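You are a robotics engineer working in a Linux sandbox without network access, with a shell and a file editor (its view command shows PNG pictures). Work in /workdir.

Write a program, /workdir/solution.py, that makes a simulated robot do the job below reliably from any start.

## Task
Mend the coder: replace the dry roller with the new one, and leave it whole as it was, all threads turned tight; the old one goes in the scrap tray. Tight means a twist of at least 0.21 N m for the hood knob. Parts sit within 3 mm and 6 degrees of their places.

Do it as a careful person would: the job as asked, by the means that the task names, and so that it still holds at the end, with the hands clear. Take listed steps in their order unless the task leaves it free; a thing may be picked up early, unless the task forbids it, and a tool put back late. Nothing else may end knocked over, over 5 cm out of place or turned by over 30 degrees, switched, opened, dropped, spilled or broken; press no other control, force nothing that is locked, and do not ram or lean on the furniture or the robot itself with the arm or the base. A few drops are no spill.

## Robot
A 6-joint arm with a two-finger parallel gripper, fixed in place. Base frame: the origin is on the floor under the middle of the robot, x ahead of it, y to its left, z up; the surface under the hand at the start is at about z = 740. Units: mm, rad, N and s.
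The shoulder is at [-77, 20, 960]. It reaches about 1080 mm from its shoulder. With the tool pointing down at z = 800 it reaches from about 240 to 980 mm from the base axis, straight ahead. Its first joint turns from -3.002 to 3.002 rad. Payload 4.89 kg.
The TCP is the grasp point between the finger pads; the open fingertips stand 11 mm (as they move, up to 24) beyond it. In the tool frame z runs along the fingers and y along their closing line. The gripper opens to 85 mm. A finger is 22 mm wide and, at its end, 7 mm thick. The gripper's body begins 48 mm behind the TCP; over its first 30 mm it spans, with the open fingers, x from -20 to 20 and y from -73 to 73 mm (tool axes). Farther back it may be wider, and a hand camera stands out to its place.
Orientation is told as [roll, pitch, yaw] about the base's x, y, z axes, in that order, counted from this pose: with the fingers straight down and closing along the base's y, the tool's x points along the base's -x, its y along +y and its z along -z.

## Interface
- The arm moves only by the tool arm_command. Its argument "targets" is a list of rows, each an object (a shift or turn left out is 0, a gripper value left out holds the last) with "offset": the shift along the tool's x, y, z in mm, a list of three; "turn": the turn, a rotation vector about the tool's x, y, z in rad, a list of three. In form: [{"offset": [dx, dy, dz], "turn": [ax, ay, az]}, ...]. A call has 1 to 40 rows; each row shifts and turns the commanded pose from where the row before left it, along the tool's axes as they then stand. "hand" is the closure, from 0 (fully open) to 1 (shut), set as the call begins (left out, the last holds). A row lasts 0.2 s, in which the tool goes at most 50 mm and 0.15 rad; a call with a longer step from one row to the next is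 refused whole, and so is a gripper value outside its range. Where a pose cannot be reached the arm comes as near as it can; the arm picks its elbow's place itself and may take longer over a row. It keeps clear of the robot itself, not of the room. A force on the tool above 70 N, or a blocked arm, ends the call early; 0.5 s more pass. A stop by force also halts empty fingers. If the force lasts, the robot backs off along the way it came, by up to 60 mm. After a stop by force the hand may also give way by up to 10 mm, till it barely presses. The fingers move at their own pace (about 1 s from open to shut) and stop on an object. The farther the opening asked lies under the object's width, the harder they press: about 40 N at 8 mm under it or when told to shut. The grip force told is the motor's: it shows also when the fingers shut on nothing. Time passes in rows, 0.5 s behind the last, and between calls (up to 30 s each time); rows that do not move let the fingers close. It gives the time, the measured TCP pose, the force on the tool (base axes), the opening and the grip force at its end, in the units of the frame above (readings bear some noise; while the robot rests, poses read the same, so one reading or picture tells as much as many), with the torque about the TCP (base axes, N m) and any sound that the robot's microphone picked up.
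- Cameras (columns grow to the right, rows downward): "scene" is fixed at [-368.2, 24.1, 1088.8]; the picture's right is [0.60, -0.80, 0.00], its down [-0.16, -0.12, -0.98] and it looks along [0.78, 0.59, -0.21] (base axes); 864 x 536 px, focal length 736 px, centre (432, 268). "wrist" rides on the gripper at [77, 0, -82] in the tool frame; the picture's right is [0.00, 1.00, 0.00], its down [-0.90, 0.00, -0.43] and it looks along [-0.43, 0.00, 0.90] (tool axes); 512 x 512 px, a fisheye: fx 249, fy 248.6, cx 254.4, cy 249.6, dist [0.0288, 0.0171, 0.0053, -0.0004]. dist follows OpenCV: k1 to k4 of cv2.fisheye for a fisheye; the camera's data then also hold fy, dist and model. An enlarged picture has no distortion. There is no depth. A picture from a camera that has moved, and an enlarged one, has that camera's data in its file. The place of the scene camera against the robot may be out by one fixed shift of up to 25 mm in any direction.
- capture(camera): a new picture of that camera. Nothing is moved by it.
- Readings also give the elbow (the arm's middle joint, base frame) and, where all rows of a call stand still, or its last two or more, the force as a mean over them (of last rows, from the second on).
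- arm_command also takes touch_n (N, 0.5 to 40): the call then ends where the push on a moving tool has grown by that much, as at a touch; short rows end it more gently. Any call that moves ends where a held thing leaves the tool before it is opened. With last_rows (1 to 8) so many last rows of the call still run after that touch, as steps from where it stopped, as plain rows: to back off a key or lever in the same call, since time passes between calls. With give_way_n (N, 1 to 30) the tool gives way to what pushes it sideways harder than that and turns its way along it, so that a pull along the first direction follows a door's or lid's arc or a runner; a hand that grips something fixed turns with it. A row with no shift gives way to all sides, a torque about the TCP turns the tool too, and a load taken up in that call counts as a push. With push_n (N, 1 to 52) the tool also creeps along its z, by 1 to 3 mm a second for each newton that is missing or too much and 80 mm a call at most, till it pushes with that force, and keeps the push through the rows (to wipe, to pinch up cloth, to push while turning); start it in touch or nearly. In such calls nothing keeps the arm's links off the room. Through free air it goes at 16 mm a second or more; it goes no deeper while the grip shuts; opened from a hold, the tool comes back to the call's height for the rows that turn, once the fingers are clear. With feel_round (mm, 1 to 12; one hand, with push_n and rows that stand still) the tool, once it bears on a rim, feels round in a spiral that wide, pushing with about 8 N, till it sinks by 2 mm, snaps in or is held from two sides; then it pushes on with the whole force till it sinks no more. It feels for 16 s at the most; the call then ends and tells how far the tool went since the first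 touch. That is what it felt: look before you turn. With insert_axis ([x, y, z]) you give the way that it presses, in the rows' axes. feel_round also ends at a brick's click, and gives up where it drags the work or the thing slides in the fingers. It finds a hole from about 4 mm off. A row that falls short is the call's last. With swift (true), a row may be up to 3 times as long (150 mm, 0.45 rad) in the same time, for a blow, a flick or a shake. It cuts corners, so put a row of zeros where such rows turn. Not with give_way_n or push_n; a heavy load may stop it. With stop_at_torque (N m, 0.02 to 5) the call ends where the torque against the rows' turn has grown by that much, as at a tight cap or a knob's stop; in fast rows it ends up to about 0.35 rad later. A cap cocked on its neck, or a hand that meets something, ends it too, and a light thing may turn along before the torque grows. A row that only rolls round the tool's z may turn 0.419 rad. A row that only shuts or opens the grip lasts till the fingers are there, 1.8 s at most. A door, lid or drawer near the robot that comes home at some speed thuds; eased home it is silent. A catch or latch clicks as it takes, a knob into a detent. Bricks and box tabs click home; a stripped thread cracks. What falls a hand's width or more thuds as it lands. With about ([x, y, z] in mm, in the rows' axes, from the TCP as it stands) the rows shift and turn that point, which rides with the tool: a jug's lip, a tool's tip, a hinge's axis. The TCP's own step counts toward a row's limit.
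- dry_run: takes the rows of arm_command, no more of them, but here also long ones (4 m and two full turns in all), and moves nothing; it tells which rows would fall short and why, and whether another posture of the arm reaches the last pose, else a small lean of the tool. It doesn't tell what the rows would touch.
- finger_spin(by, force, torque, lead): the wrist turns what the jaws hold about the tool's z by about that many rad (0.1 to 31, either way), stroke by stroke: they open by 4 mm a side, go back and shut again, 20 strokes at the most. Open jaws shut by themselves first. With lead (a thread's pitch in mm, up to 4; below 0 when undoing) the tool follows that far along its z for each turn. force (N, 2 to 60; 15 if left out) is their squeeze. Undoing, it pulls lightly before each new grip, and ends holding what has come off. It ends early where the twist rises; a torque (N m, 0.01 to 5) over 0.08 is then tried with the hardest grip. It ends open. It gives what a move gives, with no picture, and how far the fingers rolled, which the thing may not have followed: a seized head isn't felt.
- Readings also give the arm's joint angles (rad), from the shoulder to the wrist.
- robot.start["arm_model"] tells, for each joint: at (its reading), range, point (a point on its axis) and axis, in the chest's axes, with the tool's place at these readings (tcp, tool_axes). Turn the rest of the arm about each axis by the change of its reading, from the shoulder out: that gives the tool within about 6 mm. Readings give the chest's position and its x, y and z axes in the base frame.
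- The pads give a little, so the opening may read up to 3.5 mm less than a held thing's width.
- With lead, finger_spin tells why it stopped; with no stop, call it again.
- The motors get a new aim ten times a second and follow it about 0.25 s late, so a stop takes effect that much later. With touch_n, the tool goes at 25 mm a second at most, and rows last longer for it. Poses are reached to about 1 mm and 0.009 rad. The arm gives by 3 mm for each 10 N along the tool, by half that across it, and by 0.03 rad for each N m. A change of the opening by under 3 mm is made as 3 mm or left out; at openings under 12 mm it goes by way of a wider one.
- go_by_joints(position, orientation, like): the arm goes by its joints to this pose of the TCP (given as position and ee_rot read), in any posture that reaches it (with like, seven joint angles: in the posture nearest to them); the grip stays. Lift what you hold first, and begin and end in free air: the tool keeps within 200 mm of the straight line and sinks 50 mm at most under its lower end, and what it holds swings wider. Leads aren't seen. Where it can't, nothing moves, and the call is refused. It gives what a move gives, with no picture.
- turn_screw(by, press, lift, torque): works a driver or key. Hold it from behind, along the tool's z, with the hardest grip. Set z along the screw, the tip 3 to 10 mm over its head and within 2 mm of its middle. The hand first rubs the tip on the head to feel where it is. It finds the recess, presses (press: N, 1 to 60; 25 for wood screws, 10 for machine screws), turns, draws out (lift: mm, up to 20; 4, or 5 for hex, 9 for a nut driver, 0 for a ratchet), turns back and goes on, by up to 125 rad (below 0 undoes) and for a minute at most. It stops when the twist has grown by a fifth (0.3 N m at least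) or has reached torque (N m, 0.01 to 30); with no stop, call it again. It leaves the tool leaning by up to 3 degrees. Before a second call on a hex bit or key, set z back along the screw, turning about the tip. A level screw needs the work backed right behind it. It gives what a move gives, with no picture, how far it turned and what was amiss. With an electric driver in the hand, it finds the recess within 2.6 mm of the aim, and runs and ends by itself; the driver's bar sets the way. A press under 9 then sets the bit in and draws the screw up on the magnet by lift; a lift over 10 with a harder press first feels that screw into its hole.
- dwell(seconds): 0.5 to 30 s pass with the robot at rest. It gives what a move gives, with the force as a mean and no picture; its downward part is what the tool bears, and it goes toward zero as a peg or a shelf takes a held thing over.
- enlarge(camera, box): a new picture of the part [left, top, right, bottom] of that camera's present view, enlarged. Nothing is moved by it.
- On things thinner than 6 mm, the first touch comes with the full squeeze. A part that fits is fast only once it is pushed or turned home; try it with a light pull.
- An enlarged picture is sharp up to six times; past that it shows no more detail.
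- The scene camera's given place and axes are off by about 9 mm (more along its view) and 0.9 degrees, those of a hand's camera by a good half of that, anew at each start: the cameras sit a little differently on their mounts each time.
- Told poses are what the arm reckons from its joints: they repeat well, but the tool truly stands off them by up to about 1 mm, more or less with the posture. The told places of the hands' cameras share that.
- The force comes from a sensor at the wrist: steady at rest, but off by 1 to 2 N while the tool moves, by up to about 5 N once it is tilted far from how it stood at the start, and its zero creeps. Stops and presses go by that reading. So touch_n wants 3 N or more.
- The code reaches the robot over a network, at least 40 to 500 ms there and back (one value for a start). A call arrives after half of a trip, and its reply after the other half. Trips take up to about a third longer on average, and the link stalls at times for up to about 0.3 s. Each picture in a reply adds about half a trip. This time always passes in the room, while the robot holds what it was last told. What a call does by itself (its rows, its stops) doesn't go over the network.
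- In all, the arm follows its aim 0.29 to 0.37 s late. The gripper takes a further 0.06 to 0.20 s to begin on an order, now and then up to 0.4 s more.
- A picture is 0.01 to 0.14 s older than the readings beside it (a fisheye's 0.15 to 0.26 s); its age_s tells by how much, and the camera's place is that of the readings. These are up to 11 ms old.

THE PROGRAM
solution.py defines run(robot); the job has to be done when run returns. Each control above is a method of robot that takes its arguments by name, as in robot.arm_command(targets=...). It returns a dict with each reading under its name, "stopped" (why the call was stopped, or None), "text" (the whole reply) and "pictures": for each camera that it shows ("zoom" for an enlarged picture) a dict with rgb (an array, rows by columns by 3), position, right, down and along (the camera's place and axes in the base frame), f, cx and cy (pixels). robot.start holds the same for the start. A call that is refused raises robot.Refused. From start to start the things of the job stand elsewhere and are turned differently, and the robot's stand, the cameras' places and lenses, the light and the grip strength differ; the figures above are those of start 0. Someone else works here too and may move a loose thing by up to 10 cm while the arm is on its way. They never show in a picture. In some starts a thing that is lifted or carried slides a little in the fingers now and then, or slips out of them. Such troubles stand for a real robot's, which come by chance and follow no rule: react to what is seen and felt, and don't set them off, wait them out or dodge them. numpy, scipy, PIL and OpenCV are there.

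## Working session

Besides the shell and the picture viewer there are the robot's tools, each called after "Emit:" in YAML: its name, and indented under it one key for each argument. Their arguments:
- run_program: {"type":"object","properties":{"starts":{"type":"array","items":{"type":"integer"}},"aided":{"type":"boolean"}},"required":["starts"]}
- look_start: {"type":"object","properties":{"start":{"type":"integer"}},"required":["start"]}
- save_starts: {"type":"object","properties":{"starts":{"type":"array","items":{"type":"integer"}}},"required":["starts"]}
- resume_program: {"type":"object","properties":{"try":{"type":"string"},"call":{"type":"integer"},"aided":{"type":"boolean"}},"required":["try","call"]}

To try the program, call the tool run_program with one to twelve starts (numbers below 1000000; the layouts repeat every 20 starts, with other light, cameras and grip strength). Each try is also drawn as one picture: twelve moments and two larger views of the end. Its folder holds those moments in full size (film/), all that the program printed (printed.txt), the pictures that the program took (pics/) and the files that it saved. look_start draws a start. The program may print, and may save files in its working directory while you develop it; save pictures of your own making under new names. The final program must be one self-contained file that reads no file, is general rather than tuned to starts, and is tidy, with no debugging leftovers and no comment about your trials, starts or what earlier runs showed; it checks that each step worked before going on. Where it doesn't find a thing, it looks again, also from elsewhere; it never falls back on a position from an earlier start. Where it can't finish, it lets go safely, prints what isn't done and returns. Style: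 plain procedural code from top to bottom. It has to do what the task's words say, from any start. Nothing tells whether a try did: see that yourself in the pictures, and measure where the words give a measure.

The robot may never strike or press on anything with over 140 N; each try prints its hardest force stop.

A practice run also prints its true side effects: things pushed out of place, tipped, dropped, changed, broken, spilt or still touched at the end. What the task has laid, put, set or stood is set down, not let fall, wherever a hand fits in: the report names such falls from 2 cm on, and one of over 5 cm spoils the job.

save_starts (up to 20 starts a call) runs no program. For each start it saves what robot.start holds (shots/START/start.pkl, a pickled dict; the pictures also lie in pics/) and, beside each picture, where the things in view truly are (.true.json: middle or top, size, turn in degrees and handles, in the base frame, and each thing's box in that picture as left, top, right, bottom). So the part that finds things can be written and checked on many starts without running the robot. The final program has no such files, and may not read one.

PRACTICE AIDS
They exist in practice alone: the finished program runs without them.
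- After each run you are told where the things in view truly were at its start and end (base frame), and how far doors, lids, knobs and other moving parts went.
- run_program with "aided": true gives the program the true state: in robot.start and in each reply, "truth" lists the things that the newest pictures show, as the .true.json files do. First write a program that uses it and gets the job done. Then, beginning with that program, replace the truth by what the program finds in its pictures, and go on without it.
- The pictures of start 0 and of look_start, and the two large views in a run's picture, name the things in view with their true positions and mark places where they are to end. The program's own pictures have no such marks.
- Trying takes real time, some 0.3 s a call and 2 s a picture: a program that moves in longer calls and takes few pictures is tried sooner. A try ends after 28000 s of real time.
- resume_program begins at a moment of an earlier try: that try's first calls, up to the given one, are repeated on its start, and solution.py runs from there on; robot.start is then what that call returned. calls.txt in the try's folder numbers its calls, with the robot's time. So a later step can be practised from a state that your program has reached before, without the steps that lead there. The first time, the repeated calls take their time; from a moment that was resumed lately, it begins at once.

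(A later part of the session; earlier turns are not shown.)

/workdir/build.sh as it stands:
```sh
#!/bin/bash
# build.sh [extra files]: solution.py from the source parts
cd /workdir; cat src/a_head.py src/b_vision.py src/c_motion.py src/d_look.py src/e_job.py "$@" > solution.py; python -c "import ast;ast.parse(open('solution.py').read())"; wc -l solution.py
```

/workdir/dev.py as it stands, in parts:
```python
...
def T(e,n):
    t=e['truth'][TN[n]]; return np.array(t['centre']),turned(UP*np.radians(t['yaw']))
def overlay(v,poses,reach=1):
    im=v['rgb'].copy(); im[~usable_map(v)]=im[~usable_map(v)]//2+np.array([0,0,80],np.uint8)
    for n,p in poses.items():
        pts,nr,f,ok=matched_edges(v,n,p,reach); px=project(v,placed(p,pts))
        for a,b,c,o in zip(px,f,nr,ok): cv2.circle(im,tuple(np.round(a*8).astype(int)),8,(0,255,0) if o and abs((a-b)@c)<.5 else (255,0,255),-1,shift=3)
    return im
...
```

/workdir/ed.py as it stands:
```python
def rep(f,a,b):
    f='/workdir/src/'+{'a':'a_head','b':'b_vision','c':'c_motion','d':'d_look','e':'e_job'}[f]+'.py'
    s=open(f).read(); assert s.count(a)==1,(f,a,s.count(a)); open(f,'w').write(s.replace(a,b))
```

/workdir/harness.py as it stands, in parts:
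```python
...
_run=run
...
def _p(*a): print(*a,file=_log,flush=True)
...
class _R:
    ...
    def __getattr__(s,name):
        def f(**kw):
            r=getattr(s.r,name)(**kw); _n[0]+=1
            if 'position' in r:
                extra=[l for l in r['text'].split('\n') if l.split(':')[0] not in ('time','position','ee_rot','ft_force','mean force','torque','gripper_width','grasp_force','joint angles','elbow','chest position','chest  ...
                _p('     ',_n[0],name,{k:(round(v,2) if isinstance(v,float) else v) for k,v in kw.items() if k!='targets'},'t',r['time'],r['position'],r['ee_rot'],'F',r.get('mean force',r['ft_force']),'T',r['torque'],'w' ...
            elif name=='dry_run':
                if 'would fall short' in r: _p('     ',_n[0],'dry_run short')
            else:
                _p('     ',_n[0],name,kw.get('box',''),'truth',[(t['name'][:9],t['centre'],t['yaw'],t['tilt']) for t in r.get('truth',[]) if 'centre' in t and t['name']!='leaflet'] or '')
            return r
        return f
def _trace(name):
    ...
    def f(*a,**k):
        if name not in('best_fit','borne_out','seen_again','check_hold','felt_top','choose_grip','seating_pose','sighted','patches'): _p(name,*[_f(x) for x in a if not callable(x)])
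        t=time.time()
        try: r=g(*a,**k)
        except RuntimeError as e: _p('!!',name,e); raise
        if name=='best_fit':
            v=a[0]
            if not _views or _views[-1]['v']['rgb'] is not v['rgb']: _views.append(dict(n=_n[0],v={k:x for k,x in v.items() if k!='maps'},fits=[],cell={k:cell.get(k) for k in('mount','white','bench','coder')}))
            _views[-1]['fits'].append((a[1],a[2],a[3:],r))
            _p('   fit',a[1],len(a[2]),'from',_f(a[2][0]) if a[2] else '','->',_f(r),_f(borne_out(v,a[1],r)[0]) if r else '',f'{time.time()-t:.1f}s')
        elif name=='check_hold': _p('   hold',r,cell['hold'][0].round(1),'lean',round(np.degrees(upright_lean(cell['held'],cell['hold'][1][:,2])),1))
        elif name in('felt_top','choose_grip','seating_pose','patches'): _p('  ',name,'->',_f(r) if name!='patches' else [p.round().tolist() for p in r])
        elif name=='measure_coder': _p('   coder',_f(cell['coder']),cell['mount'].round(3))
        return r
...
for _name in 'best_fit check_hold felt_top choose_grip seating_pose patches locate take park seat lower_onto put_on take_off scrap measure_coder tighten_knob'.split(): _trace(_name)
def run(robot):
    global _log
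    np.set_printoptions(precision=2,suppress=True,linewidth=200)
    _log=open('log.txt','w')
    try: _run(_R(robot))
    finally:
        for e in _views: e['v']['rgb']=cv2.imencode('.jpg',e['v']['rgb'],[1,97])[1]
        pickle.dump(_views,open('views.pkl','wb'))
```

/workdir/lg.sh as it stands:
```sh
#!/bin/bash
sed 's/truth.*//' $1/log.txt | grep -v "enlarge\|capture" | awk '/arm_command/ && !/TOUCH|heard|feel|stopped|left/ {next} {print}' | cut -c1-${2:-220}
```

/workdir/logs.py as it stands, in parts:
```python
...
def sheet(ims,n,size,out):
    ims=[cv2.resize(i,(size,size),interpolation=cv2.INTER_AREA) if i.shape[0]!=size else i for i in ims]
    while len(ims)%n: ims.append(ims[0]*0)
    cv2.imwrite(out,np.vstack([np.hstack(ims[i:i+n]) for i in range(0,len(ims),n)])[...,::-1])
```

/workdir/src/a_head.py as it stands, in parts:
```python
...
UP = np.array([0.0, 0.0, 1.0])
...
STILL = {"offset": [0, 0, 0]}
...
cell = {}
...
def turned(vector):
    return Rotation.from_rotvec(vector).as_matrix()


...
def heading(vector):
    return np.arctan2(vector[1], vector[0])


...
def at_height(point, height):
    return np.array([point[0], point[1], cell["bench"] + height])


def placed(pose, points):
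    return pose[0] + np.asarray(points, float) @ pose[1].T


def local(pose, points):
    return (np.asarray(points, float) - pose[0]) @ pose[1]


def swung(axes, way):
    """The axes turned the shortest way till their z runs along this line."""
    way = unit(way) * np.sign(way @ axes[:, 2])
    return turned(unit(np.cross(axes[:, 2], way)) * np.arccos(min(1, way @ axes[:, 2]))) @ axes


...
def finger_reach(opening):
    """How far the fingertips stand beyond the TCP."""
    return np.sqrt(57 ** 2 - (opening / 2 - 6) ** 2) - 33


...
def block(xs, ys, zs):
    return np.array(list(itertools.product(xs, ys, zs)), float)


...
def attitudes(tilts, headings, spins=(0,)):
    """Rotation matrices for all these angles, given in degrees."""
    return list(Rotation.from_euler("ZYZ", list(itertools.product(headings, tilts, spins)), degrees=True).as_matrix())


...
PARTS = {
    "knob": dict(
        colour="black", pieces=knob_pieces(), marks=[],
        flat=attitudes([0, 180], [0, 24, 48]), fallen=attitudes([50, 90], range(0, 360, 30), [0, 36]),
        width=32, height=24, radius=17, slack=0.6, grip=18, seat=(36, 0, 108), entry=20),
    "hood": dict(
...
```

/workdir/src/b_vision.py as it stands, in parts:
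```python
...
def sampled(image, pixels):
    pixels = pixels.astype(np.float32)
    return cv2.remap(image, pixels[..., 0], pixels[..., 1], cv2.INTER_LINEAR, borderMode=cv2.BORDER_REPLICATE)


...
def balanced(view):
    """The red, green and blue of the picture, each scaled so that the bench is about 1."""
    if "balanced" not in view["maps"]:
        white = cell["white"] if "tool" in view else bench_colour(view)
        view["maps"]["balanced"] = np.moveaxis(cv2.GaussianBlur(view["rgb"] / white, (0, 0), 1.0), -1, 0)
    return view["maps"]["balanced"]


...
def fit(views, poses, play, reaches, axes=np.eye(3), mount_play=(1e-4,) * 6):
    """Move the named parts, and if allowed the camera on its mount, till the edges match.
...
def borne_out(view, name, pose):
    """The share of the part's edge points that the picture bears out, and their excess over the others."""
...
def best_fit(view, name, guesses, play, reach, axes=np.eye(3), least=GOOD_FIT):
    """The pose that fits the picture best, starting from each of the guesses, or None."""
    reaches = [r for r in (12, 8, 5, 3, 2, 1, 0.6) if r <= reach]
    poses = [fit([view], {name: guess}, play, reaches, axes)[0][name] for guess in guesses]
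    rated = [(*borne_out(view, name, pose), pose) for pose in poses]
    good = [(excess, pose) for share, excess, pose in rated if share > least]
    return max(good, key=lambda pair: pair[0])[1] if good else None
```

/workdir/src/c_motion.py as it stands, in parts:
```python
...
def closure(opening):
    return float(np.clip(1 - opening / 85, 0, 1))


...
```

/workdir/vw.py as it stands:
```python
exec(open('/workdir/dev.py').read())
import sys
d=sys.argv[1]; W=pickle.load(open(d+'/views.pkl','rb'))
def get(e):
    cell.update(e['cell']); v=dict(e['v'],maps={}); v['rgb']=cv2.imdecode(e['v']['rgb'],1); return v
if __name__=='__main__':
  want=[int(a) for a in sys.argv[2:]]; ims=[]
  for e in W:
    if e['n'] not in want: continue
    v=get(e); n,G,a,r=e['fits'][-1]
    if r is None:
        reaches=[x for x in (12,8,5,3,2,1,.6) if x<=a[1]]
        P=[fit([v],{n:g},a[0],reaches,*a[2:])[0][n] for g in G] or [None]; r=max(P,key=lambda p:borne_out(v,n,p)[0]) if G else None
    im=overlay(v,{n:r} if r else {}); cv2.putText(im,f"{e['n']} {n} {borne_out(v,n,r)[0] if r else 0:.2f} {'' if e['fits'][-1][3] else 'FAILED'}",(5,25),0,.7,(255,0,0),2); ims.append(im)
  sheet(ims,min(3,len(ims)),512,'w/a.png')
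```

```bash
cd /workdir && cat > e3.py <<'EOF'
from ed import rep
rep('a','''def underside(name, pose):''','''# The coder's base, motor, print wheel with the spindle, and stud: (x range, y range, top).
CODER_BLOCKS = [((-88, 82), (-50, 50), 36), ((10, 42), (50, 105), 34), ((-72, 12), (-22, 22), 89), ((31, 41), (-5, 5), 108)]
HOOD_BLOCK = ((-56, 56), (-28, 28), 96)


def underside(name, pose):''')
rep('a','''def on_seat(name, pose):''','''def coder_gaps(points):
    """How far each point is from the coder, below zero where it lies inside."""
    points = local(cell["coder"], points)
    hooded = "hood" in cell["seen"] and cell["held"] != "hood" and on_seat("hood", cell["seen"]["hood"])
    return np.min([np.max([xs[0] - points[:, 0], points[:, 0] - xs[1], ys[0] - points[:, 1], points[:, 1] - ys[1],
                           points[:, 2] - top], axis=0) for xs, ys, top in CODER_BLOCKS + [HOOD_BLOCK] * hooded], axis=0)


def on_seat(name, pose):''')
rep('d','''    side = opening / 2
    points = placed(hand, np.vstack([
        block((-11, 11), (-side - 5, side + 5), (20,)), block((0,), (-side - 25, side + 25), (-20,)),
        block((-20, 20), (-73, 73), (-55,)), block((70, 100), (-15, 15), (-65,)), block((-40, 40), (0,), (-150, -240))]))
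    gaps = sampled(room, ((points - grid[0, 0]) / 2)[None, :, 1::-1])[0]
    return np.exp(-(np.maximum(gaps, -40) + 0.4 * (points[:, 2] - cell["bench"])) / 15).sum()
''','''    side = opening / 2
    points = placed(hand, np.vstack([
        block((-11, 11), (-side - 5, side + 5), (20,)), block((0,), (-side - 25, side + 25), (-20,)),
        block((-20, 20), (-73, 73), (-55,)), block((70, 100), (-15, 15), (-65,)), block((-40, 40), (0,), (-150, -240))]))
    gaps = sampled(room, ((points - grid[0, 0]) / 2)[None, :, 1::-1])[0]
    crowded = np.exp(-(np.maximum(gaps, -40) + 0.4 * (points[:, 2] - cell["bench"])) / 15).sum()
    points = placed(hand, np.vstack([
        block((-11, 0, 11), (-side - 8, -side, side, side + 8), (finger_reach(opening), 0)),
        block((-14, 0, 14), (-side - 30, -side - 15, side + 15, side + 30), (-25,)),
        block((-20, 0, 20), np.linspace(-73, 73, 15), (-48,)), block(np.linspace(30, 100, 8), np.linspace(-20, 20, 5), (-62,))]))
    return crowded + np.clip(8 - coder_gaps(points).min(), 0, 20) ** 2 / 8
''')
rep('d','''        found = best_fit(view, name, [pose], play, 5, least=least)''','''        found = best_fit(view, name, spun(name, pose), play, 5, least=least)''')
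rep('d','''def seen_again(name, pose):''','''def spun(name, pose):
    """The pose, and for the knob also the poses with its lobes in between."""
    return [(pose[0], pose[1] @ turned(UP * spin)) for spin in ((0, -0.42, 0.42) if name == "knob" else (0,))]


def seen_again(name, pose):''')
rep('d','''        spins = (-0.42, 0, 0.42) if name == "knob" else (0,)
        guesses = [(middle + tool @ [x, 0, z], turned(tool[:, 1] * swing) @ axes @ turned(UP * spin))
                   for x, z, swing, spin in itertools.product((-8, 0, 8), (-10, 0, 10), (-0.3, 0, 0.3), spins)]
''','''        guesses = [guess for x, z, swing in itertools.product((-8, 0, 8), (-10, 0, 10), (-0.3, 0, 0.3))
                   for guess in spun(name, (middle + tool @ [x, 0, z], turned(tool[:, 1] * swing) @ axes))]
''')
rep('d','''[(middle, spun) for spun in attitudes([0], [0, 24, 48])]''','''spun("knob", (middle, axes))''')
rep('e','''            cell["seen"][name] = at_height(middle, height + PARTS[name]["height"] / 2), swung(axes, UP)
''','''            if abs(axes[2, 2]) > 0.9:
                cell["seen"][name] = at_height(middle, height + PARTS[name]["height"] / 2), swung(axes, UP)
''')
rep('e','''np.radians(np.arange(0, 360, 15))''','''np.radians(np.arange(0, 360, 7.5))''')
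EOF
python e3.py
cat > drop.py <<'EOF'


# ======== drop test: lets go of a carried part at random
import random,os
_rnd=random.Random(os.urandom(8)); _drops=[]
DROP={'knob':.25,'hood':.12,'cap':.25,'dry roller':.4,'new roller':.5}; MAXDROPS=3
_ga=_R.__getattr__
def _ga2(s,name):
    f=_ga(s,name)
    def g(**kw):
        n=cell.get('held')
        if name=='arm_command' and n and 'touch_n' not in kw and len(_drops)<MAXDROPS and n not in _drops:
            way=sum(np.hypot(*t['offset'][:2]) for t in kw['targets'])
            if way>90 and _rnd.random()<DROP[n]:
                _drops.append(n); k=_rnd.randint(1,max(1,len(kw['targets'])-4)); T=kw['targets']
                f(targets=T[:k])
                f(targets=T[k:k+3],hand=closure(min(85,PARTS[n]['width']+10)))
                r=f(targets=[STILL],hand=closure(PARTS[n]['width']-8)); _p('!! DROPPED',n,r['position'])
                return r
        return f(**kw)
    return g
_R.__getattr__=_ga2
EOF
python - <<'EOF'
s=open('/workdir/harness.py').read()
s=s.replace("""def run(robot):
    global _log""","""_as_view=as_view
def as_view(picture,reading=None):
    v=_as_view(picture,reading)
    if reading is not None and 'white' in cell: _views.append(dict(n=_n[0],v={k:x for k,x in v.items() if k!='maps'},fits=[],truth=_tr[0],cell={k:cell.get(k) for k in('mount','white','bench','coder','held','hold','facing')}))
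    return v
def run(robot):
    global _log""")
s=s.replace("""            if not _views or _views[-1]['v']['rgb'] is not v['rgb']: _views.append(dict(n=_n[0],v={k:x for k,x in v.items() if k!='maps'},fits=[],cell={k:cell.get(k) for k in('mount','white','bench','coder')}))
            _views[-1]['fits'].append((a[1],a[2],a[3:],r))
            _p('   fit',""","""            e=[e for e in _views if e['v']['rgb'] is v['rgb']][-1]
            e['fits'].append((a[1],a[2],a[3:],r))
            _p('   fit',e['n'],""")
s=s.replace("_n=[0]","_n=[0]; _tr=[None]").replace("            else:\n                _p('     ',_n[0],name,kw.get('box'","            else:\n                _tr[0]=r.get('truth')\n                _p('     ',_n[0],name,kw.get('box'")
open('/workdir/harness.py','w').write(s)
s=open('/workdir/vw.py').read()
s=s.replace("v=get(e); n,G,a,r=e['fits'][-1]","v=get(e)\n    if not e['fits']: ims.append(overlay(v,{})); continue\n    n,G,a,r=e['fits'][-1]")
open('/workdir/vw.py','w').write(s)
EOF
./build.sh harness.py drop.py
```

```text
1136 solution.py
```

Emit:
run_program:
  starts: [0,1,2,3,4,5,6,8,9,11,13,14]
  aided: true

```text
start 0: the program crashed; ended at 254 s after 40 calls; force stops 0; side effects: coder knob is still touched; picture: runs/019_start0/film.png
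truly, at the start (base frame, mm): new roller middle [535.0, 526.0, 756.0], turned 106.0 degrees; amber hood middle [384.0, 620.0, 806.0], turned 0.0 degrees; hood knob middle [420.0, 620.0, 848.0], turned 0.0 degrees; scrap tray top [65.0, 576.0, 744.0], turned 38.0 degrees; scrap tray middle [65.0, 576.0, 755.0], turned 38.0 degrees
truly, at the end (base frame, mm): new roller middle [535.0, 526.0, 756.0], turned 106.0 degrees; amber hood middle [384.0, 620.0, 806.0], turned 0.0 degrees; hood knob middle [384.0, 620.0, 906.0], turned 0.0 degrees; scrap tray top [65.0, 576.0, 744.0], turned 38.0 degrees; leaflet middle [410.0, 856.0, 873.0], turned 2.0 degrees; scrap tray middle [65.0, 576.0, 755.0], turned 38.0 degrees
Traceback (most recent call last):
  File "solution.py", line 1111, in run
    try: _run(_R(robot))
         ~~~~^^^^^^^^^^^
  File "solution.py", line 1046, in run
    while steps and persist(*steps[0][1:]):
                    ~~~~~~~^^^^^^^^^^^^^^^
  File "solution.py", line 1014, in persist
    step(*arguments)
    ~~~~^^^^^^^^^^^^
  File "solution.py", line 1089, in f
    try: r=g(*a,**k)
           ~^^^^^^^^
  File "solution.py", line 960, in take_off
    park()
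    ~~~~^^
  File "solution.py", line 1089, in f
    try: r=g(*a,**k)
           ~^^^^^^^^
  File "solution.py", line 907, in park
    options.append((crowding(grid, room, hand, open_width(name)) + 0.1 * abs(turn), cell["facing"] + turn, hand[0]))
                    ~~~~~~~~^^^^^^^^^^^^^^^^^^^^^^^^^^^^^^^^^^^^
  File "solution.py", line 703, in crowding
    return crowded + np.clip(8 - coder_gaps(points).min(), 0, 20) ** 2 / 8
                                 ~~~~~~~~~~^^^^^^^^
  File "solution.py", line 179, in coder_gaps
    points[:, 2] - top], axis=0) for xs, ys, top in CODER_BLOCKS + [HOOD_BLOCK] * hooded], axis=0)
                                                                   ~~~~~~~~~~~~~^~~~~~~~
TypeError: can't multiply sequence by non-int of type 'numpy.bool'

start 1: the program crashed; ended at 245 s after 40 calls; force stops 0; side effects: coder knob is still touched; picture: runs/019_start1/film.png
truly, at the start (base frame, mm): new roller middle [591.0, 330.0, 756.0], turned 138.0 degrees; amber hood middle [675.0, 344.0, 806.0], turned -45.0 degrees; hood knob middle [700.0, 318.0, 848.0], turned -45.0 degrees; scrap tray top [450.0, 385.0, 744.0], turned -21.0 degrees; scrap tray middle [450.0, 385.0, 755.0], turned -21.0 degrees
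truly, at the end (base frame, mm): new roller middle [591.0, 330.0, 756.0], turned 138.0 degrees; amber hood middle [675.0, 344.0, 806.0], turned -45.0 degrees; hood knob middle [675.0, 343.0, 905.0], turned -44.0 degrees; scrap tray top [450.0, 385.0, 744.0], turned -21.0 degrees; leaflet middle [865.0, 470.0, 873.0], turned -51.0 degrees; scrap tray middle [450.0, 385.0, 755.0], turned -21.0 degrees
Traceback (most recent call last):
  File "solution.py", line 1111, in run
    try: _run(_R(robot))
         ~~~~^^^^^^^^^^^
  File "solution.py", line 1046, in run
    while steps and persist(*steps[0][1:]):
                    ~~~~~~~^^^^^^^^^^^^^^^
  File "solution.py", line 1014, in persist
    step(*arguments)
    ~~~~^^^^^^^^^^^^
  File "solution.py", line 1089, in f
    try: r=g(*a,**k)
           ~^^^^^^^^
  File "solution.py", line 960, in take_off
    park()
    ~~~~^^
  File "solution.py", line 1089, in f
    try: r=g(*a,**k)
           ~^^^^^^^^
  File "solution.py", line 907, in park
    options.append((crowding(grid, room, hand, open_width(name)) + 0.1 * abs(turn), cell["facing"] + turn, hand[0]))
                    ~~~~~~~~^^^^^^^^^^^^^^^^^^^^^^^^^^^^^^^^^^^^
  File "solution.py", line 703, in crowding
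    return crowded + np.clip(8 - coder_gaps(points).min(), 0, 20) ** 2 / 8
                                 ~~~~~~~~~~^^^^^^^^
  File "solution.py", line 179, in coder_gaps
    points[:, 2] - top], axis=0) for xs, ys, top in CODER_BLOCKS + [HOOD_BLOCK] * hooded], axis=0)
                                                                   ~~~~~~~~~~~~~^~~~~~~~
TypeError: can't multiply sequence by non-int of type 'numpy.bool'

start 2: the program crashed; ended at 239 s after 40 calls; force stops 0; side effects: coder knob is still touched; picture: runs/019_start2/film.png
truly, at the start (base frame, mm): new roller middle [564.0, -298.0, 756.0], turned -174.0 degrees; amber hood middle [720.0, -284.0, 806.0], turned -90.0 degrees; hood knob middle [720.0, -320.0, 848.0], turned -90.0 degrees; scrap tray top [797.0, 7.0, 744.0], turned -112.0 degrees
truly, at the end (base frame, mm): new roller middle [564.0, -298.0, 756.0], turned -174.0 degrees; amber hood middle [720.0, -284.0, 806.0], turned -90.0 degrees; hood knob middle [720.0, -286.0, 908.0], turned -90.0 degrees; scrap tray top [797.0, 7.0, 744.0], turned -112.0 degrees; leaflet middle [952.0, -348.0, 873.0], turned -107.0 degrees; scrap tray middle [797.0, 7.0, 755.0], turned -112.0 degrees
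Traceback (most recent call last):
  File "solution.py", line 1111, in run
    try: _run(_R(robot))
         ~~~~^^^^^^^^^^^
  File "solution.py", line 1046, in run
    while steps and persist(*steps[0][1:]):
                    ~~~~~~~^^^^^^^^^^^^^^^
  File "solution.py", line 1014, in persist
    step(*arguments)
    ~~~~^^^^^^^^^^^^
  File "solution.py", line 1089, in f
    try: r=g(*a,**k)
           ~^^^^^^^^
  File "solution.py", line 960, in take_off
    park()
    ~~~~^^
  File "solution.py", line 1089, in f
    try: r=g(*a,**k)
           ~^^^^^^^^
  File "solution.py", line 907, in park
    options.append((crowding(grid, room, hand, open_width(name)) + 0.1 * abs(turn), cell["facing"] + turn, hand[0]))
                    ~~~~~~~~^^^^^^^^^^^^^^^^^^^^^^^^^^^^^^^^^^^^
  File "solution.py", line 703, in crowding
    return crowded + np.clip(8 - coder_gaps(points).min(), 0, 20) ** 2 / 8
                                 ~~~~~~~~~~^^^^^^^^
  File "solution.py", line 179, in coder_gaps
    points[:, 2] - top], axis=0) for xs, ys, top in CODER_BLOCKS + [HOOD_BLOCK] * hooded], axis=0)
                                                                   ~~~~~~~~~~~~~^~~~~~~~
TypeError: can't multiply sequence by non-int of type 'numpy.bool'

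start 3: the program crashed; ended at 242 s after 40 calls; force stops 0; side effects: coder knob is still touched; picture: runs/019_start3/film.png
truly, at the start (base frame, mm): new roller middle [576.0, -418.0, 756.0], turned 55.0 degrees; amber hood middle [670.0, -334.0, 806.0], turned -90.0 degrees; hood knob middle [670.0, -370.0, 848.0], turned -90.0 degrees; scrap tray top [515.0, -85.0, 744.0], turned -78.0 degrees; scrap tray middle [515.0, -85.0, 755.0], turned -78.0 degrees
truly, at the end (base frame, mm): new roller middle [576.0, -418.0, 756.0], turned 55.0 degrees; amber hood middle [670.0, -334.0, 806.0], turned -90.0 degrees; hood knob middle [671.0, -334.0, 906.0], turned -92.0 degrees; scrap tray top [515.0, -85.0, 744.0], turned -78.0 degrees; leaflet middle [911.0, -330.0, 873.0], turned -87.0 degrees; scrap tray middle [515.0, -85.0, 755.0], turned -78.0 degrees
Traceback (most recent call last):
  File "solution.py", line 1111, in run
    try: _run(_R(robot))
         ~~~~^^^^^^^^^^^
  File "solution.py", line 1046, in run
    while steps and persist(*steps[0][1:]):
                    ~~~~~~~^^^^^^^^^^^^^^^
  File "solution.py", line 1014, in persist
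    step(*arguments)
    ~~~~^^^^^^^^^^^^
  File "solution.py", line 1089, in f
    try: r=g(*a,**k)
           ~^^^^^^^^
  File "solution.py", line 960, in take_off
    park()
    ~~~~^^
  File "solution.py", line 1089, in f
    try: r=g(*a,**k)
           ~^^^^^^^^
  File "solution.py", line 907, in park
    options.append((crowding(grid, room, hand, open_width(name)) + 0.1 * abs(turn), cell["facing"] + turn, hand[0]))
                    ~~~~~~~~^^^^^^^^^^^^^^^^^^^^^^^^^^^^^^^^^^^^
  File "solution.py", line 703, in crowding
    return crowded + np.clip(8 - coder_gaps(points).min(), 0, 20) ** 2 / 8
                                 ~~~~~~~~~~^^^^^^^^
  File "solution.py", line 179, in coder_gaps
    points[:, 2] - top], axis=0) for xs, ys, top in CODER_BLOCKS + [HOOD_BLOCK] * hooded], axis=0)
                                                                   ~~~~~~~~~~~~~^~~~~~~~
TypeError: can't multiply sequence by non-int of type 'numpy.bool'

start 4: the program crashed; ended at 244 s after 40 calls; force stops 0; side effects: coder knob is still touched; picture: runs/019_start4/film.png
truly, at the start (base frame, mm): new roller middle [505.0, 512.0, 756.0], turned -119.0 degrees; amber hood middle [484.0, 620.0, 806.0], turned 0.0 degrees; hood knob middle [520.0, 620.0, 848.0], turned 0.0 degrees; dry roller middle [478.0, 620.0, 798.0], turned 0.0 degrees; scrap tray top [214.0, 711.0, 744.0], turned 20.0 degrees
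truly, at the end (base frame, mm): new roller middle [505.0, 512.0, 756.0], turned -119.0 degrees; amber hood middle [484.0, 620.0, 806.0], turned 0.0 degrees; hood knob middle [484.0, 619.0, 905.0], turned 0.0 degrees; dry roller middle [478.0, 620.0, 798.0], turned 0.0 degrees; scrap tray top [214.0, 711.0, 744.0], turned 20.0 degrees; leaflet middle [551.0, 844.0, 873.0], turned 1.0 degrees; scrap tray middle [214.0, 711.0, 755.0], turned 20.0 degrees
Traceback (most recent call last):
  File "solution.py", line 1111, in run
    try: _run(_R(robot))
         ~~~~^^^^^^^^^^^
  File "solution.py", line 1046, in run
    while steps and persist(*steps[0][1:]):
                    ~~~~~~~^^^^^^^^^^^^^^^
  File "solution.py", line 1014, in persist
    step(*arguments)
    ~~~~^^^^^^^^^^^^
  File "solution.py", line 1089, in f
    try: r=g(*a,**k)
           ~^^^^^^^^
  File "solution.py", line 960, in take_off
    park()
    ~~~~^^
  File "solution.py", line 1089, in f
    try: r=g(*a,**k)
           ~^^^^^^^^
  File "solution.py", line 907, in park
    options.append((crowding(grid, room, hand, open_width(name)) + 0.1 * abs(turn), cell["facing"] + turn, hand[0]))
                    ~~~~~~~~^^^^^^^^^^^^^^^^^^^^^^^^^^^^^^^^^^^^
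  File "solution.py", line 703, in crowding
    return crowded + np.clip(8 - coder_gaps(points).min(), 0, 20) ** 2 / 8
                                 ~~~~~~~~~~^^^^^^^^
  File "solution.py", line 179, in coder_gaps
    points[:, 2] - top], axis=0) for xs, ys, top in CODER_BLOCKS + [HOOD_BLOCK] * hooded], axis=0)
                                                                   ~~~~~~~~~~~~~^~~~~~~~
TypeError: can't multiply sequence by non-int of type 'numpy.bool'

start 5: the program crashed; ended at 243 s after 40 calls; force stops 0; side effects: coder knob is still touched; picture: runs/019_start5/film.png
truly, at the start (base frame, mm): new roller middle [349.0, 403.0, 756.0], turned -111.0 degrees; amber hood middle [334.0, 620.0, 806.0], turned 0.0 degrees; hood knob middle [370.0, 620.0, 848.0], turned 0.0 degrees; scrap tray top [58.0, 589.0, 744.0], turned -18.0 degrees
truly, at the end (base frame, mm): new roller middle [349.0, 403.0, 756.0], turned -111.0 degrees; amber hood middle [334.0, 620.0, 806.0], turned 0.0 degrees; hood knob middle [335.0, 620.0, 907.0], turned -1.0 degrees; scrap tray top [58.0, 589.0, 744.0], turned -18.0 degrees; leaflet middle [374.0, 861.0, 873.0], turned 5.0 degrees; scrap tray middle [58.0, 589.0, 755.0], turned -18.0 degrees
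Traceback (most recent call last):
  File "solution.py", line 1111, in run
    try: _run(_R(robot))
         ~~~~^^^^^^^^^^^
  File "solution.py", line 1046, in run
    while steps and persist(*steps[0][1:]):
                    ~~~~~~~^^^^^^^^^^^^^^^
  File "solution.py", line 1014, in persist
    step(*arguments)
    ~~~~^^^^^^^^^^^^
  File "solution.py", line 1089, in f
    try: r=g(*a,**k)
           ~^^^^^^^^
  File "solution.py", line 960, in take_off
    park()
    ~~~~^^
  File "solution.py", line 1089, in f
    try: r=g(*a,**k)
           ~^^^^^^^^
  File "solution.py", line 907, in park
    options.append((crowding(grid, room, hand, open_width(name)) + 0.1 * abs(turn), cell["facing"] + turn, hand[0]))
                    ~~~~~~~~^^^^^^^^^^^^^^^^^^^^^^^^^^^^^^^^^^^^
  File "solution.py", line 703, in crowding
    return crowded + np.clip(8 - coder_gaps(points).min(), 0, 20) ** 2 / 8
                                 ~~~~~~~~~~^^^^^^^^
  File "solution.py", line 179, in coder_gaps
    points[:, 2] - top], axis=0) for xs, ys, top in CODER_BLOCKS + [HOOD_BLOCK] * hooded], axis=0)
                                                                   ~~~~~~~~~~~~~^~~~~~~~
TypeError: can't multiply sequence by non-int of type 'numpy.bool'

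start 6: the program ran to its end; ended at 164 s after 129 calls; force stops 0; side effects: none; picture: runs/019_start6/film.png
truly, at the start (base frame, mm): new roller middle [732.0, 143.0, 756.0], turned -15.0 degrees; amber hood middle [710.0, 308.0, 806.0], turned -45.0 degrees; hood knob middle [735.0, 283.0, 848.0], turned -45.0 degrees; scrap tray top [594.0, 521.0, 744.0], turned -46.0 degrees; scrap tray middle [594.0, 521.0, 755.0], turned -46.0 degrees
truly, at the end (base frame, mm): new roller middle [732.0, 143.0, 756.0], turned -15.0 degrees; amber hood middle [710.0, 308.0, 806.0], turned -45.0 degrees; hood knob middle [735.0, 283.0, 848.0], turned -45.0 degrees; scrap tray top [594.0, 521.0, 744.0], turned -46.0 degrees; leaflet middle [915.0, 487.0, 873.0], turned -40.0 degrees; scrap tray middle [594.0, 521.0, 755.0], turned -46.0 degrees
Trying again: the views of the coder do not agree.
Trying again: the views of the coder do not agree.
Trying again: the views of the coder do not agree.
Trying again: the views of the coder do not agree.
Trying again: the views of the coder do not agree.
Trying again: the views of the coder do not agree.
Trying again: the views of the coder do not agree.
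Trying again: the views of the coder do not agree.
Not done: find the coder; unscrew the knob; lift the hood off; pull the cap off; put the dry roller into the scrap tray; put the new roller on; press the cap on; put the hood on; screw the knob tight.

start 8: the program crashed; ended at 241 s after 40 calls; force stops 0; side effects: coder knob is still touched; picture: runs/019_start8/film.png
truly, at the start (base frame, mm): new roller middle [520.0, 580.0, 756.0], turned -174.0 degrees; amber hood middle [384.0, 720.0, 806.0], turned 0.0 degrees; hood knob middle [420.0, 720.0, 848.0], turned 0.0 degrees; scrap tray top [163.0, 553.0, 744.0], turned 8.0 degrees; scrap tray middle [163.0, 553.0, 755.0], turned 8.0 degrees
truly, at the end (base frame, mm): new roller middle [520.0, 580.0, 756.0], turned -174.0 degrees; amber hood middle [384.0, 720.0, 806.0], turned 0.0 degrees; hood knob middle [385.0, 720.0, 906.0], turned 0.0 degrees; scrap tray top [163.0, 553.0, 744.0], turned 8.0 degrees; leaflet middle [400.0, 946.0, 873.0], turned 16.0 degrees; scrap tray middle [163.0, 553.0, 755.0], turned 8.0 degrees
Traceback (most recent call last):
  File "solution.py", line 1111, in run
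    try: _run(_R(robot))
         ~~~~^^^^^^^^^^^
  File "solution.py", line 1046, in run
    while steps and persist(*steps[0][1:]):
                    ~~~~~~~^^^^^^^^^^^^^^^
  File "solution.py", line 1014, in persist
    step(*arguments)
    ~~~~^^^^^^^^^^^^
  File "solution.py", line 1089, in f
    try: r=g(*a,**k)
           ~^^^^^^^^
  File "solution.py", line 960, in take_off
    park()
    ~~~~^^
  File "solution.py", line 1089, in f
    try: r=g(*a,**k)
           ~^^^^^^^^
  File "solution.py", line 907, in park
    options.append((crowding(grid, room, hand, open_width(name)) + 0.1 * abs(turn), cell["facing"] + turn, hand[0]))
                    ~~~~~~~~^^^^^^^^^^^^^^^^^^^^^^^^^^^^^^^^^^^^
  File "solution.py", line 703, in crowding
    return crowded + np.clip(8 - coder_gaps(points).min(), 0, 20) ** 2 / 8
                                 ~~~~~~~~~~^^^^^^^^
  File "solution.py", line 179, in coder_gaps
    points[:, 2] - top], axis=0) for xs, ys, top in CODER_BLOCKS + [HOOD_BLOCK] * hooded], axis=0)
                                                                   ~~~~~~~~~~~~~^~~~~~~~
TypeError: can't multiply sequence by non-int of type 'numpy.bool'

start 9: the program crashed; ended at 242 s after 40 calls; force stops 0; side effects: coder knob is still touched; picture: runs/019_start9/film.png
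truly, at the start (base frame, mm): new roller middle [688.0, -481.0, 756.0], turned 0.0 degrees; amber hood middle [720.0, -284.0, 806.0], turned -90.0 degrees; hood knob middle [720.0, -320.0, 848.0], turned -90.0 degrees; scrap tray top [681.0, -17.0, 744.0], turned -66.0 degrees
truly, at the end (base frame, mm): new roller middle [688.0, -481.0, 756.0], turned 0.0 degrees; amber hood middle [720.0, -284.0, 806.0], turned -90.0 degrees; hood knob middle [719.0, -285.0, 906.0], turned -92.0 degrees; scrap tray top [681.0, -17.0, 744.0], turned -66.0 degrees; leaflet middle [946.0, -254.0, 873.0], turned -74.0 degrees; scrap tray middle [681.0, -17.0, 755.0], turned -66.0 degrees
Traceback (most recent call last):
  File "solution.py", line 1111, in run
    try: _run(_R(robot))
         ~~~~^^^^^^^^^^^
  File "solution.py", line 1046, in run
    while steps and persist(*steps[0][1:]):
                    ~~~~~~~^^^^^^^^^^^^^^^
  File "solution.py", line 1014, in persist
    step(*arguments)
    ~~~~^^^^^^^^^^^^
  File "solution.py", line 1089, in f
    try: r=g(*a,**k)
           ~^^^^^^^^
  File "solution.py", line 960, in take_off
    park()
    ~~~~^^
  File "solution.py", line 1089, in f
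    try: r=g(*a,**k)
           ~^^^^^^^^
  File "solution.py", line 907, in park
    options.append((crowding(grid, room, hand, open_width(name)) + 0.1 * abs(turn), cell["facing"] + turn, hand[0]))
                    ~~~~~~~~^^^^^^^^^^^^^^^^^^^^^^^^^^^^^^^^^^^^
  File "solution.py", line 703, in crowding
    return crowded + np.clip(8 - coder_gaps(points).min(), 0, 20) ** 2 / 8
                                 ~~~~~~~~~~^^^^^^^^
  File "solution.py", line 179, in coder_gaps
    points[:, 2] - top], axis=0) for xs, ys, top in CODER_BLOCKS + [HOOD_BLOCK] * hooded], axis=0)
                                                                   ~~~~~~~~~~~~~^~~~~~~~
TypeError: can't multiply sequence by non-int of type 'numpy.bool'

start 11: the program crashed; ended at 245 s after 40 calls; force stops 0; side effects: coder knob is still touched; picture: runs/019_start11/film.png
truly, at the start (base frame, mm): new roller middle [551.0, 101.0, 756.0], turned -109.0 degrees; amber hood middle [710.0, 238.0, 806.0], turned -45.0 degrees; hood knob middle [735.0, 212.0, 848.0], turned -45.0 degrees; scrap tray top [477.0, 264.0, 744.0], turned -85.0 degrees; scrap tray middle [477.0, 264.0, 755.0], turned -85.0 degrees
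truly, at the end (base frame, mm): new roller middle [551.0, 101.0, 756.0], turned -109.0 degrees; amber hood middle [710.0, 238.0, 806.0], turned -45.0 degrees; hood knob middle [710.0, 238.0, 905.0], turned -44.0 degrees; scrap tray top [477.0, 264.0, 744.0], turned -85.0 degrees; leaflet middle [920.0, 333.0, 873.0], turned -51.0 degrees; scrap tray middle [477.0, 264.0, 755.0], turned -85.0 degrees
Traceback (most recent call last):
  File "solution.py", line 1111, in run
    try: _run(_R(robot))
         ~~~~^^^^^^^^^^^
  File "solution.py", line 1046, in run
    while steps and persist(*steps[0][1:]):
                    ~~~~~~~^^^^^^^^^^^^^^^
  File "solution.py", line 1014, in persist
    step(*arguments)
    ~~~~^^^^^^^^^^^^
  File "solution.py", line 1089, in f
    try: r=g(*a,**k)
           ~^^^^^^^^
  File "solution.py", line 960, in take_off
    park()
    ~~~~^^
  File "solution.py", line 1089, in f
    try: r=g(*a,**k)
           ~^^^^^^^^
  File "solution.py", line 907, in park
    options.append((crowding(grid, room, hand, open_width(name)) + 0.1 * abs(turn), cell["facing"] + turn, hand[0]))
                    ~~~~~~~~^^^^^^^^^^^^^^^^^^^^^^^^^^^^^^^^^^^^
  File "solution.py", line 703, in crowding
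    return crowded + np.clip(8 - coder_gaps(points).min(), 0, 20) ** 2 / 8
                                 ~~~~~~~~~~^^^^^^^^
  File "solution.py", line 179, in coder_gaps
    points[:, 2] - top], axis=0) for xs, ys, top in CODER_BLOCKS + [HOOD_BLOCK] * hooded], axis=0)
                                                                   ~~~~~~~~~~~~~^~~~~~~~
TypeError: can't multiply sequence by non-int of type 'numpy.bool'

start 13: the program crashed; ended at 237 s after 40 calls; force stops 0; side effects: coder knob is still touched; picture: runs/019_start13/film.png
truly, at the start (base frame, mm): new roller middle [786.0, 89.0, 756.0], turned -51.0 degrees; amber hood middle [675.0, 273.0, 806.0], turned -45.0 degrees; hood knob middle [700.0, 248.0, 848.0], turned -45.0 degrees; dry roller middle [670.0, 277.0, 798.0], turned -45.0 degrees; scrap tray top [462.0, 382.0, 744.0], turned -42.0 degrees
truly, at the end (base frame, mm): new roller middle [786.0, 89.0, 756.0], turned -51.0 degrees; amber hood middle [675.0, 273.0, 806.0], turned -45.0 degrees; hood knob middle [675.0, 272.0, 905.0], turned -46.0 degrees; dry roller middle [670.0, 277.0, 798.0], turned -45.0 degrees; scrap tray top [462.0, 382.0, 744.0], turned -42.0 degrees; scrap tray middle [462.0, 382.0, 755.0], turned -42.0 degrees; leaflet middle [897.0, 464.0, 873.0], turned -45.0 degrees
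Traceback (most recent call last):
  File "solution.py", line 1111, in run
    try: _run(_R(robot))
         ~~~~^^^^^^^^^^^
  File "solution.py", line 1046, in run
    while steps and persist(*steps[0][1:]):
                    ~~~~~~~^^^^^^^^^^^^^^^
  File "solution.py", line 1014, in persist
    step(*arguments)
    ~~~~^^^^^^^^^^^^
  File "solution.py", line 1089, in f
    try: r=g(*a,**k)
           ~^^^^^^^^
  File "solution.py", line 960, in take_off
    park()
    ~~~~^^
  File "solution.py", line 1089, in f
    try: r=g(*a,**k)
           ~^^^^^^^^
  File "solution.py", line 907, in park
    options.append((crowding(grid, room, hand, open_width(name)) + 0.1 * abs(turn), cell["facing"] + turn, hand[0]))
                    ~~~~~~~~^^^^^^^^^^^^^^^^^^^^^^^^^^^^^^^^^^^^
  File "solution.py", line 703, in crowding
    return crowded + np.clip(8 - coder_gaps(points).min(), 0, 20) ** 2 / 8
                                 ~~~~~~~~~~^^^^^^^^
  File "solution.py", line 179, in coder_gaps
    points[:, 2] - top], axis=0) for xs, ys, top in CODER_BLOCKS + [HOOD_BLOCK] * hooded], axis=0)
                                                                   ~~~~~~~~~~~~~^~~~~~~~
TypeError: can't multiply sequence by non-int of type 'numpy.bool'

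start 14: the program crashed; ended at 251 s after 40 calls; force stops 0; side effects: coder knob is still touched; picture: runs/019_start14/film.png
truly, at the start (base frame, mm): new roller middle [682.0, -596.0, 756.0], turned -3.0 degrees; amber hood middle [670.0, -434.0, 806.0], turned -90.0 degrees; hood knob middle [670.0, -470.0, 848.0], turned -90.0 degrees; scrap tray top [513.0, -249.0, 744.0], turned -86.0 degrees
truly, at the end (base frame, mm): new roller middle [682.0, -596.0, 756.0], turned -3.0 degrees; amber hood middle [670.0, -434.0, 806.0], turned -90.0 degrees; hood knob middle [670.0, -434.0, 906.0], turned -90.0 degrees; scrap tray top [513.0, -249.0, 744.0], turned -86.0 degrees; leaflet middle [894.0, -543.0, 873.0], turned -80.0 degrees; scrap tray middle [513.0, -249.0, 755.0], turned -86.0 degrees
Traceback (most recent call last):
  File "solution.py", line 1111, in run
    try: _run(_R(robot))
         ~~~~^^^^^^^^^^^
  File "solution.py", line 1046, in run
    while steps and persist(*steps[0][1:]):
                    ~~~~~~~^^^^^^^^^^^^^^^
  File "solution.py", line 1014, in persist
    step(*arguments)
    ~~~~^^^^^^^^^^^^
  File "solution.py", line 1089, in f
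    try: r=g(*a,**k)
           ~^^^^^^^^
  File "solution.py", line 960, in take_off
    park()
    ~~~~^^
  File "solution.py", line 1089, in f
    try: r=g(*a,**k)
           ~^^^^^^^^
  File "solution.py", line 907, in park
    options.append((crowding(grid, room, hand, open_width(name)) + 0.1 * abs(turn), cell["facing"] + turn, hand[0]))
                    ~~~~~~~~^^^^^^^^^^^^^^^^^^^^^^^^^^^^^^^^^^^^
  File "solution.py", line 703, in crowding
    return crowded + np.clip(8 - coder_gaps(points).min(), 0, 20) ** 2 / 8
                                 ~~~~~~~~~~^^^^^^^^
  File "solution.py", line 179, in coder_gaps
    points[:, 2] - top], axis=0) for xs, ys, top in CODER_BLOCKS + [HOOD_BLOCK] * hooded], axis=0)
                                                                   ~~~~~~~~~~~~~^~~~~~~~
TypeError: can't multiply sequence by non-int of type 'numpy.bool'
```

```bash
cd /workdir && python - <<'EOF'
from ed import rep
rep('a','''    hooded = "hood" in cell["seen"] and cell["held"] != "hood" and on_seat("hood", cell["seen"]["hood"])
    return np.min([np.max([xs[0] - points[:, 0], points[:, 0] - xs[1], ys[0] - points[:, 1], points[:, 1] - ys[1],
                           points[:, 2] - top], axis=0) for xs, ys, top in CODER_BLOCKS + [HOOD_BLOCK] * hooded], axis=0)
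''','''    hooded = "hood" in cell["seen"] and on_seat("hood", cell["seen"]["hood"])
    gaps = [np.max([left - x, x - right, front - y, y - back, z - top], axis=0)
            for (left, right), (front, back), top in CODER_BLOCKS + ([HOOD_BLOCK] if hooded else [])]
    return np.min(gaps, axis=0)
''')
rep('a','''    points = local(cell["coder"], points)
    hooded''','''    x, y, z = local(cell["coder"], points).T
    hooded''')
s=open('/workdir/harness.py').read()
s=s.replace("""    try: _run(_R(robot))
""","""    try: _run(_R(robot))
    except Exception as e:
        import traceback; _p('!! CRASH',traceback.format_exc()); print('CRASH',repr(e)[:100])
""")
open('/workdir/harness.py','w').write(s)
EOF
./lg.sh runs/019_start6 | head -24; grep -n "enlarge\|capture" runs/019_start6/log.txt | sed 's/truth.*//' | head -8
cat > t11.py <<'EOF'
import sys,json; d=sys.argv[1]
exec(open('dev.py').read())
fs=sorted(glob.glob(d+'/pics/*_zoom.png'))[:4]+sorted(glob.glob(d+'/pics/*_wrist.png'))[1:3]
print(fs)
sheet([cv2.imread(f)[...,::-1] for f in fs],3,512,'w/a.png')
EOF
python t11.py runs/019_start6
```

```text
measure_coder
   patches -> [[702.0, 328.0, 836.0]]
   fit 7 hood 27 from [684.  327.7 806. ][0. 0. 0.] -> [714.7 317.6 804.9][135.2   0.   -0. ] 0.89 0.9s
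   fit 7 knob 3 from [689.1 343.  846.9][135.2   0.   -0. ] -> None  0.2s
   fit 7 knob 3 from [740.2 292.3 846.9][-44.8  -0.    0. ] -> [741.7 291.4 844.9][-63.2   0.    0. ] 0.77 0.1s
!! measure_coder the views of the coder do not agree
measure_coder
   patches -> [[702.0, 328.0, 836.0]]
   fit 23 hood 27 from [684.2 327.6 806. ][0. 0. 0.] -> [714.7 317.6 804.9][135.2  -0.   -0. ] 0.88 0.9s
   fit 23 knob 3 from [689.1 342.9 846.9][135.2  -0.   -0. ] -> None  0.1s
   fit 23 knob 3 from [740.2 292.2 846.9][-44.8   0.    0. ] -> [741.6 291.4 845.2][-63.7   0.    0. ] 0.65 0.1s
!! measure_coder the views of the coder do not agree
measure_coder
   patches -> [[702.0, 328.0, 836.0]]
   fit 39 hood 27 from [683.7 327.9 806. ][0. 0. 0.] -> [714.5 318.6 805.1][135.2   0.   -0. ] 0.89 0.6s
   fit 39 knob 3 from [689.  343.9 847.1][135.2   0.   -0. ] -> None  0.1s
   fit 39 knob 3 from [740.1 293.2 847.1][-44.8  -0.    0. ] -> [741.6 292.4 844.9][-62.8   0.    0. ] 0.70 0.1s
!! measure_coder the views of the coder do not agree
measure_coder
   patches -> [[702.0, 328.0, 836.0]]
   fit 55 hood 27 from [683.8 327.6 806. ][0. 0. 0.] -> [714.6 317.6 805.2][135.3  -0.   -0. ] 0.89 0.6s
   fit 55 knob 3 from [689.  343.  847.2][135.3  -0.   -0. ] -> None  0.1s
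   fit 55 knob 3 from [740.1 292.3 847.2][-44.7   0.    0. ] -> [741.7 291.6 845.4][-61.5   0.    0. ] 0.71 0.1s
!! measure_coder the views of the coder do not agree
2:      1 capture  
4:      4 capture  
7:      7 enlarge [147, 96, 358, 307] 
12:      10 enlarge [139, 77, 365, 303] 
14:      13 enlarge [141, 77, 367, 303] 
16:      16 enlarge [140, 76, 367, 302] 
19:      17 capture  
21:      20 capture  
['runs/019_start6/pics/007_zoom.png', 'runs/019_start6/pics/011_zoom.png', 'runs/019_start6/pics/015_zoom.png', 'runs/019_start6/pics/018_zoom.png', 'runs/019_start6/pics/004_wrist.png', 'runs/019_start6/pics/022_wrist.png']
```

View /workdir/w/a.png

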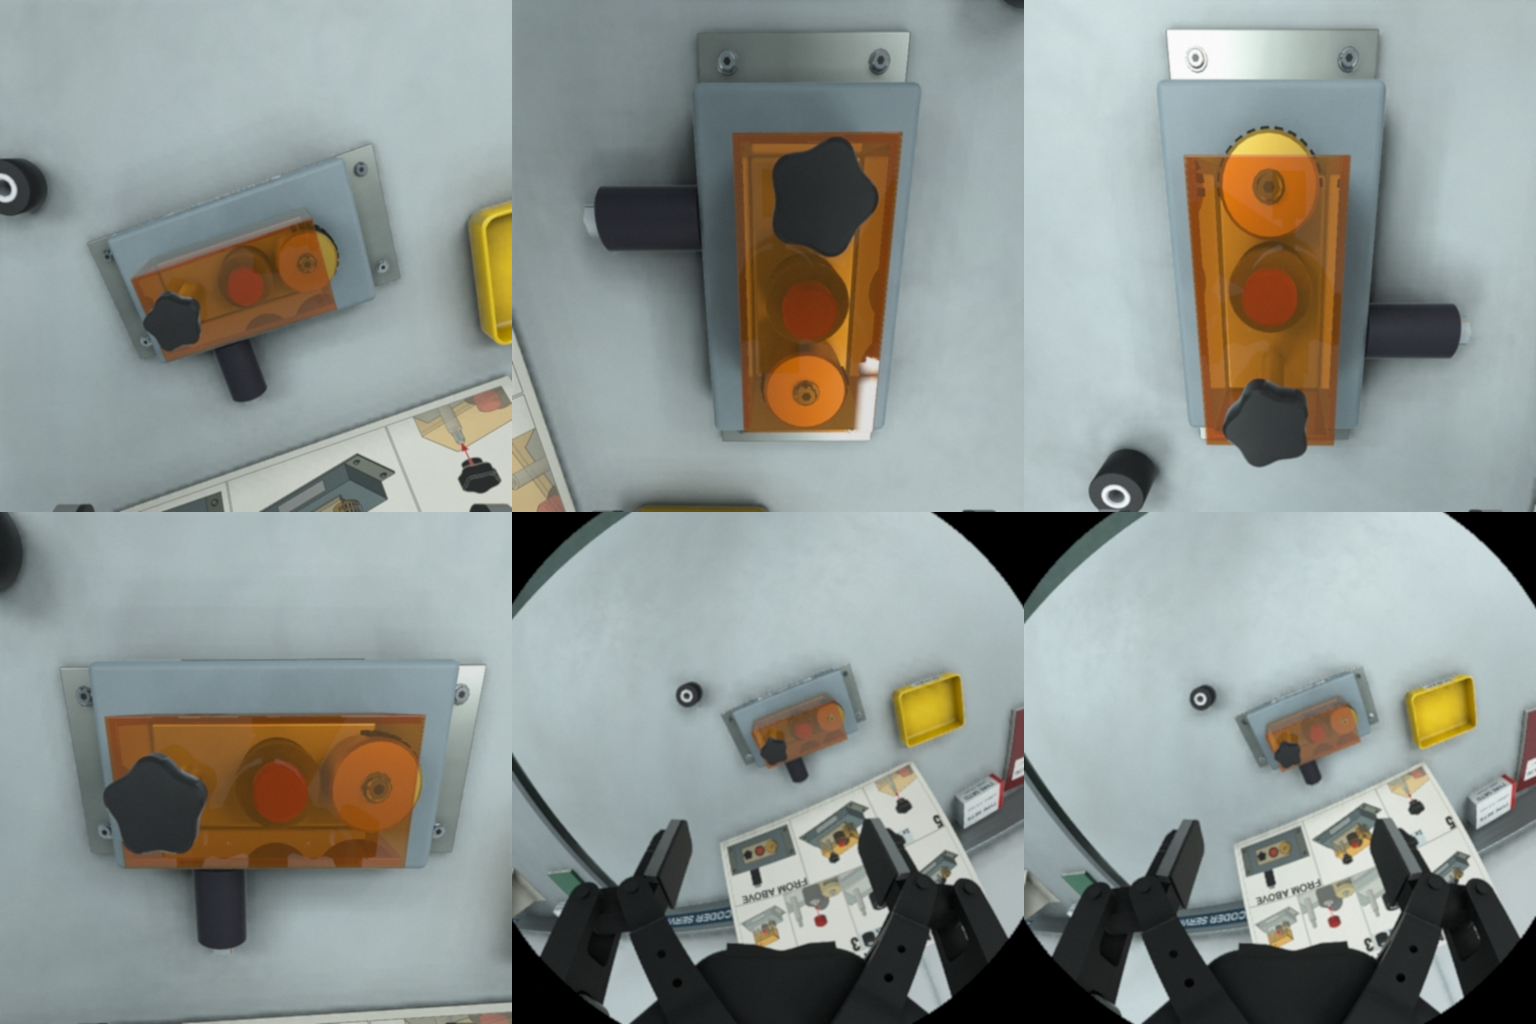

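```bash
cd /workdir && cat > t12.py <<'EOF'
import sys; sys.argv=['','runs/019_start6']
exec(open('vw.py').read().split("if __name__")[0])
E={e['n']:e for e in W}
def go(tag):
    views=[get(E[n]) for n in (10,13,16)]; cell['mount']=np.zeros(6)
    poses={'hood':E[7]['fits'][0][3],'knob':E[7]['fits'][-1][3]}; poses['hood']=(poses['hood'][0],poses['hood'][1]@turned(UP*np.pi))
    poses = {name: (at_height(pose[0], PARTS[name]["seat"][2]), turned(UP * heading(pose[1][:, 0]))) for name, pose in poses.items()}
    poses, cell["mount"] = fit(views, poses, (5, 5, 1e-4, 1e-4, 1e-4, 0.1), (12, 8, 5, 3, 2, 1, 0.6), mount_play=(6, 6, 6, 0.012, 0.012, 0.012))
    print(tag,cell['mount'].round(3),{n:(p[0],np.degrees(heading(p[1][:,0])).round(1),[round(borne_out(v,n,p)[0],2) for v in views]) for n,p in poses.items()})
    return [overlay(v,poses) for v in views]
ims=go('mean')
_sh=shade
def shade(view,colour):
    if colour=='black':
        return -balanced(view).max(axis=0)
    return _sh(view,colour)
ims+=go('max')
sheet(ims,3,512,'w/a.png')
EOF
python t12.py
```

```text
mean [-1.21  0.69  0.05  0.02  0.   -0.  ] {'hood': (array([710.44, 313.84, 806.  ]), np.float64(-44.6), [np.float64(0.31), np.float64(0.67), np.float64(0.85)]), 'knob': (array([736.4 , 288.52, 848.  ]), np.float64(-62.1), [np.float64(0.23), np.float64(0.22), np.float64(0.76)])}
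max [-1.24  0.91  0.18  0.02  0.   -0.  ] {'hood': (array([710.42, 313.88, 806.  ]), np.float64(-44.6), [np.float64(0.32), np.float64(0.66), np.float64(0.85)]), 'knob': (array([736.53, 288.55, 848.  ]), np.float64(-62.5), [np.float64(0.16), np.float64(0.19), np.float64(0.82)])}
```

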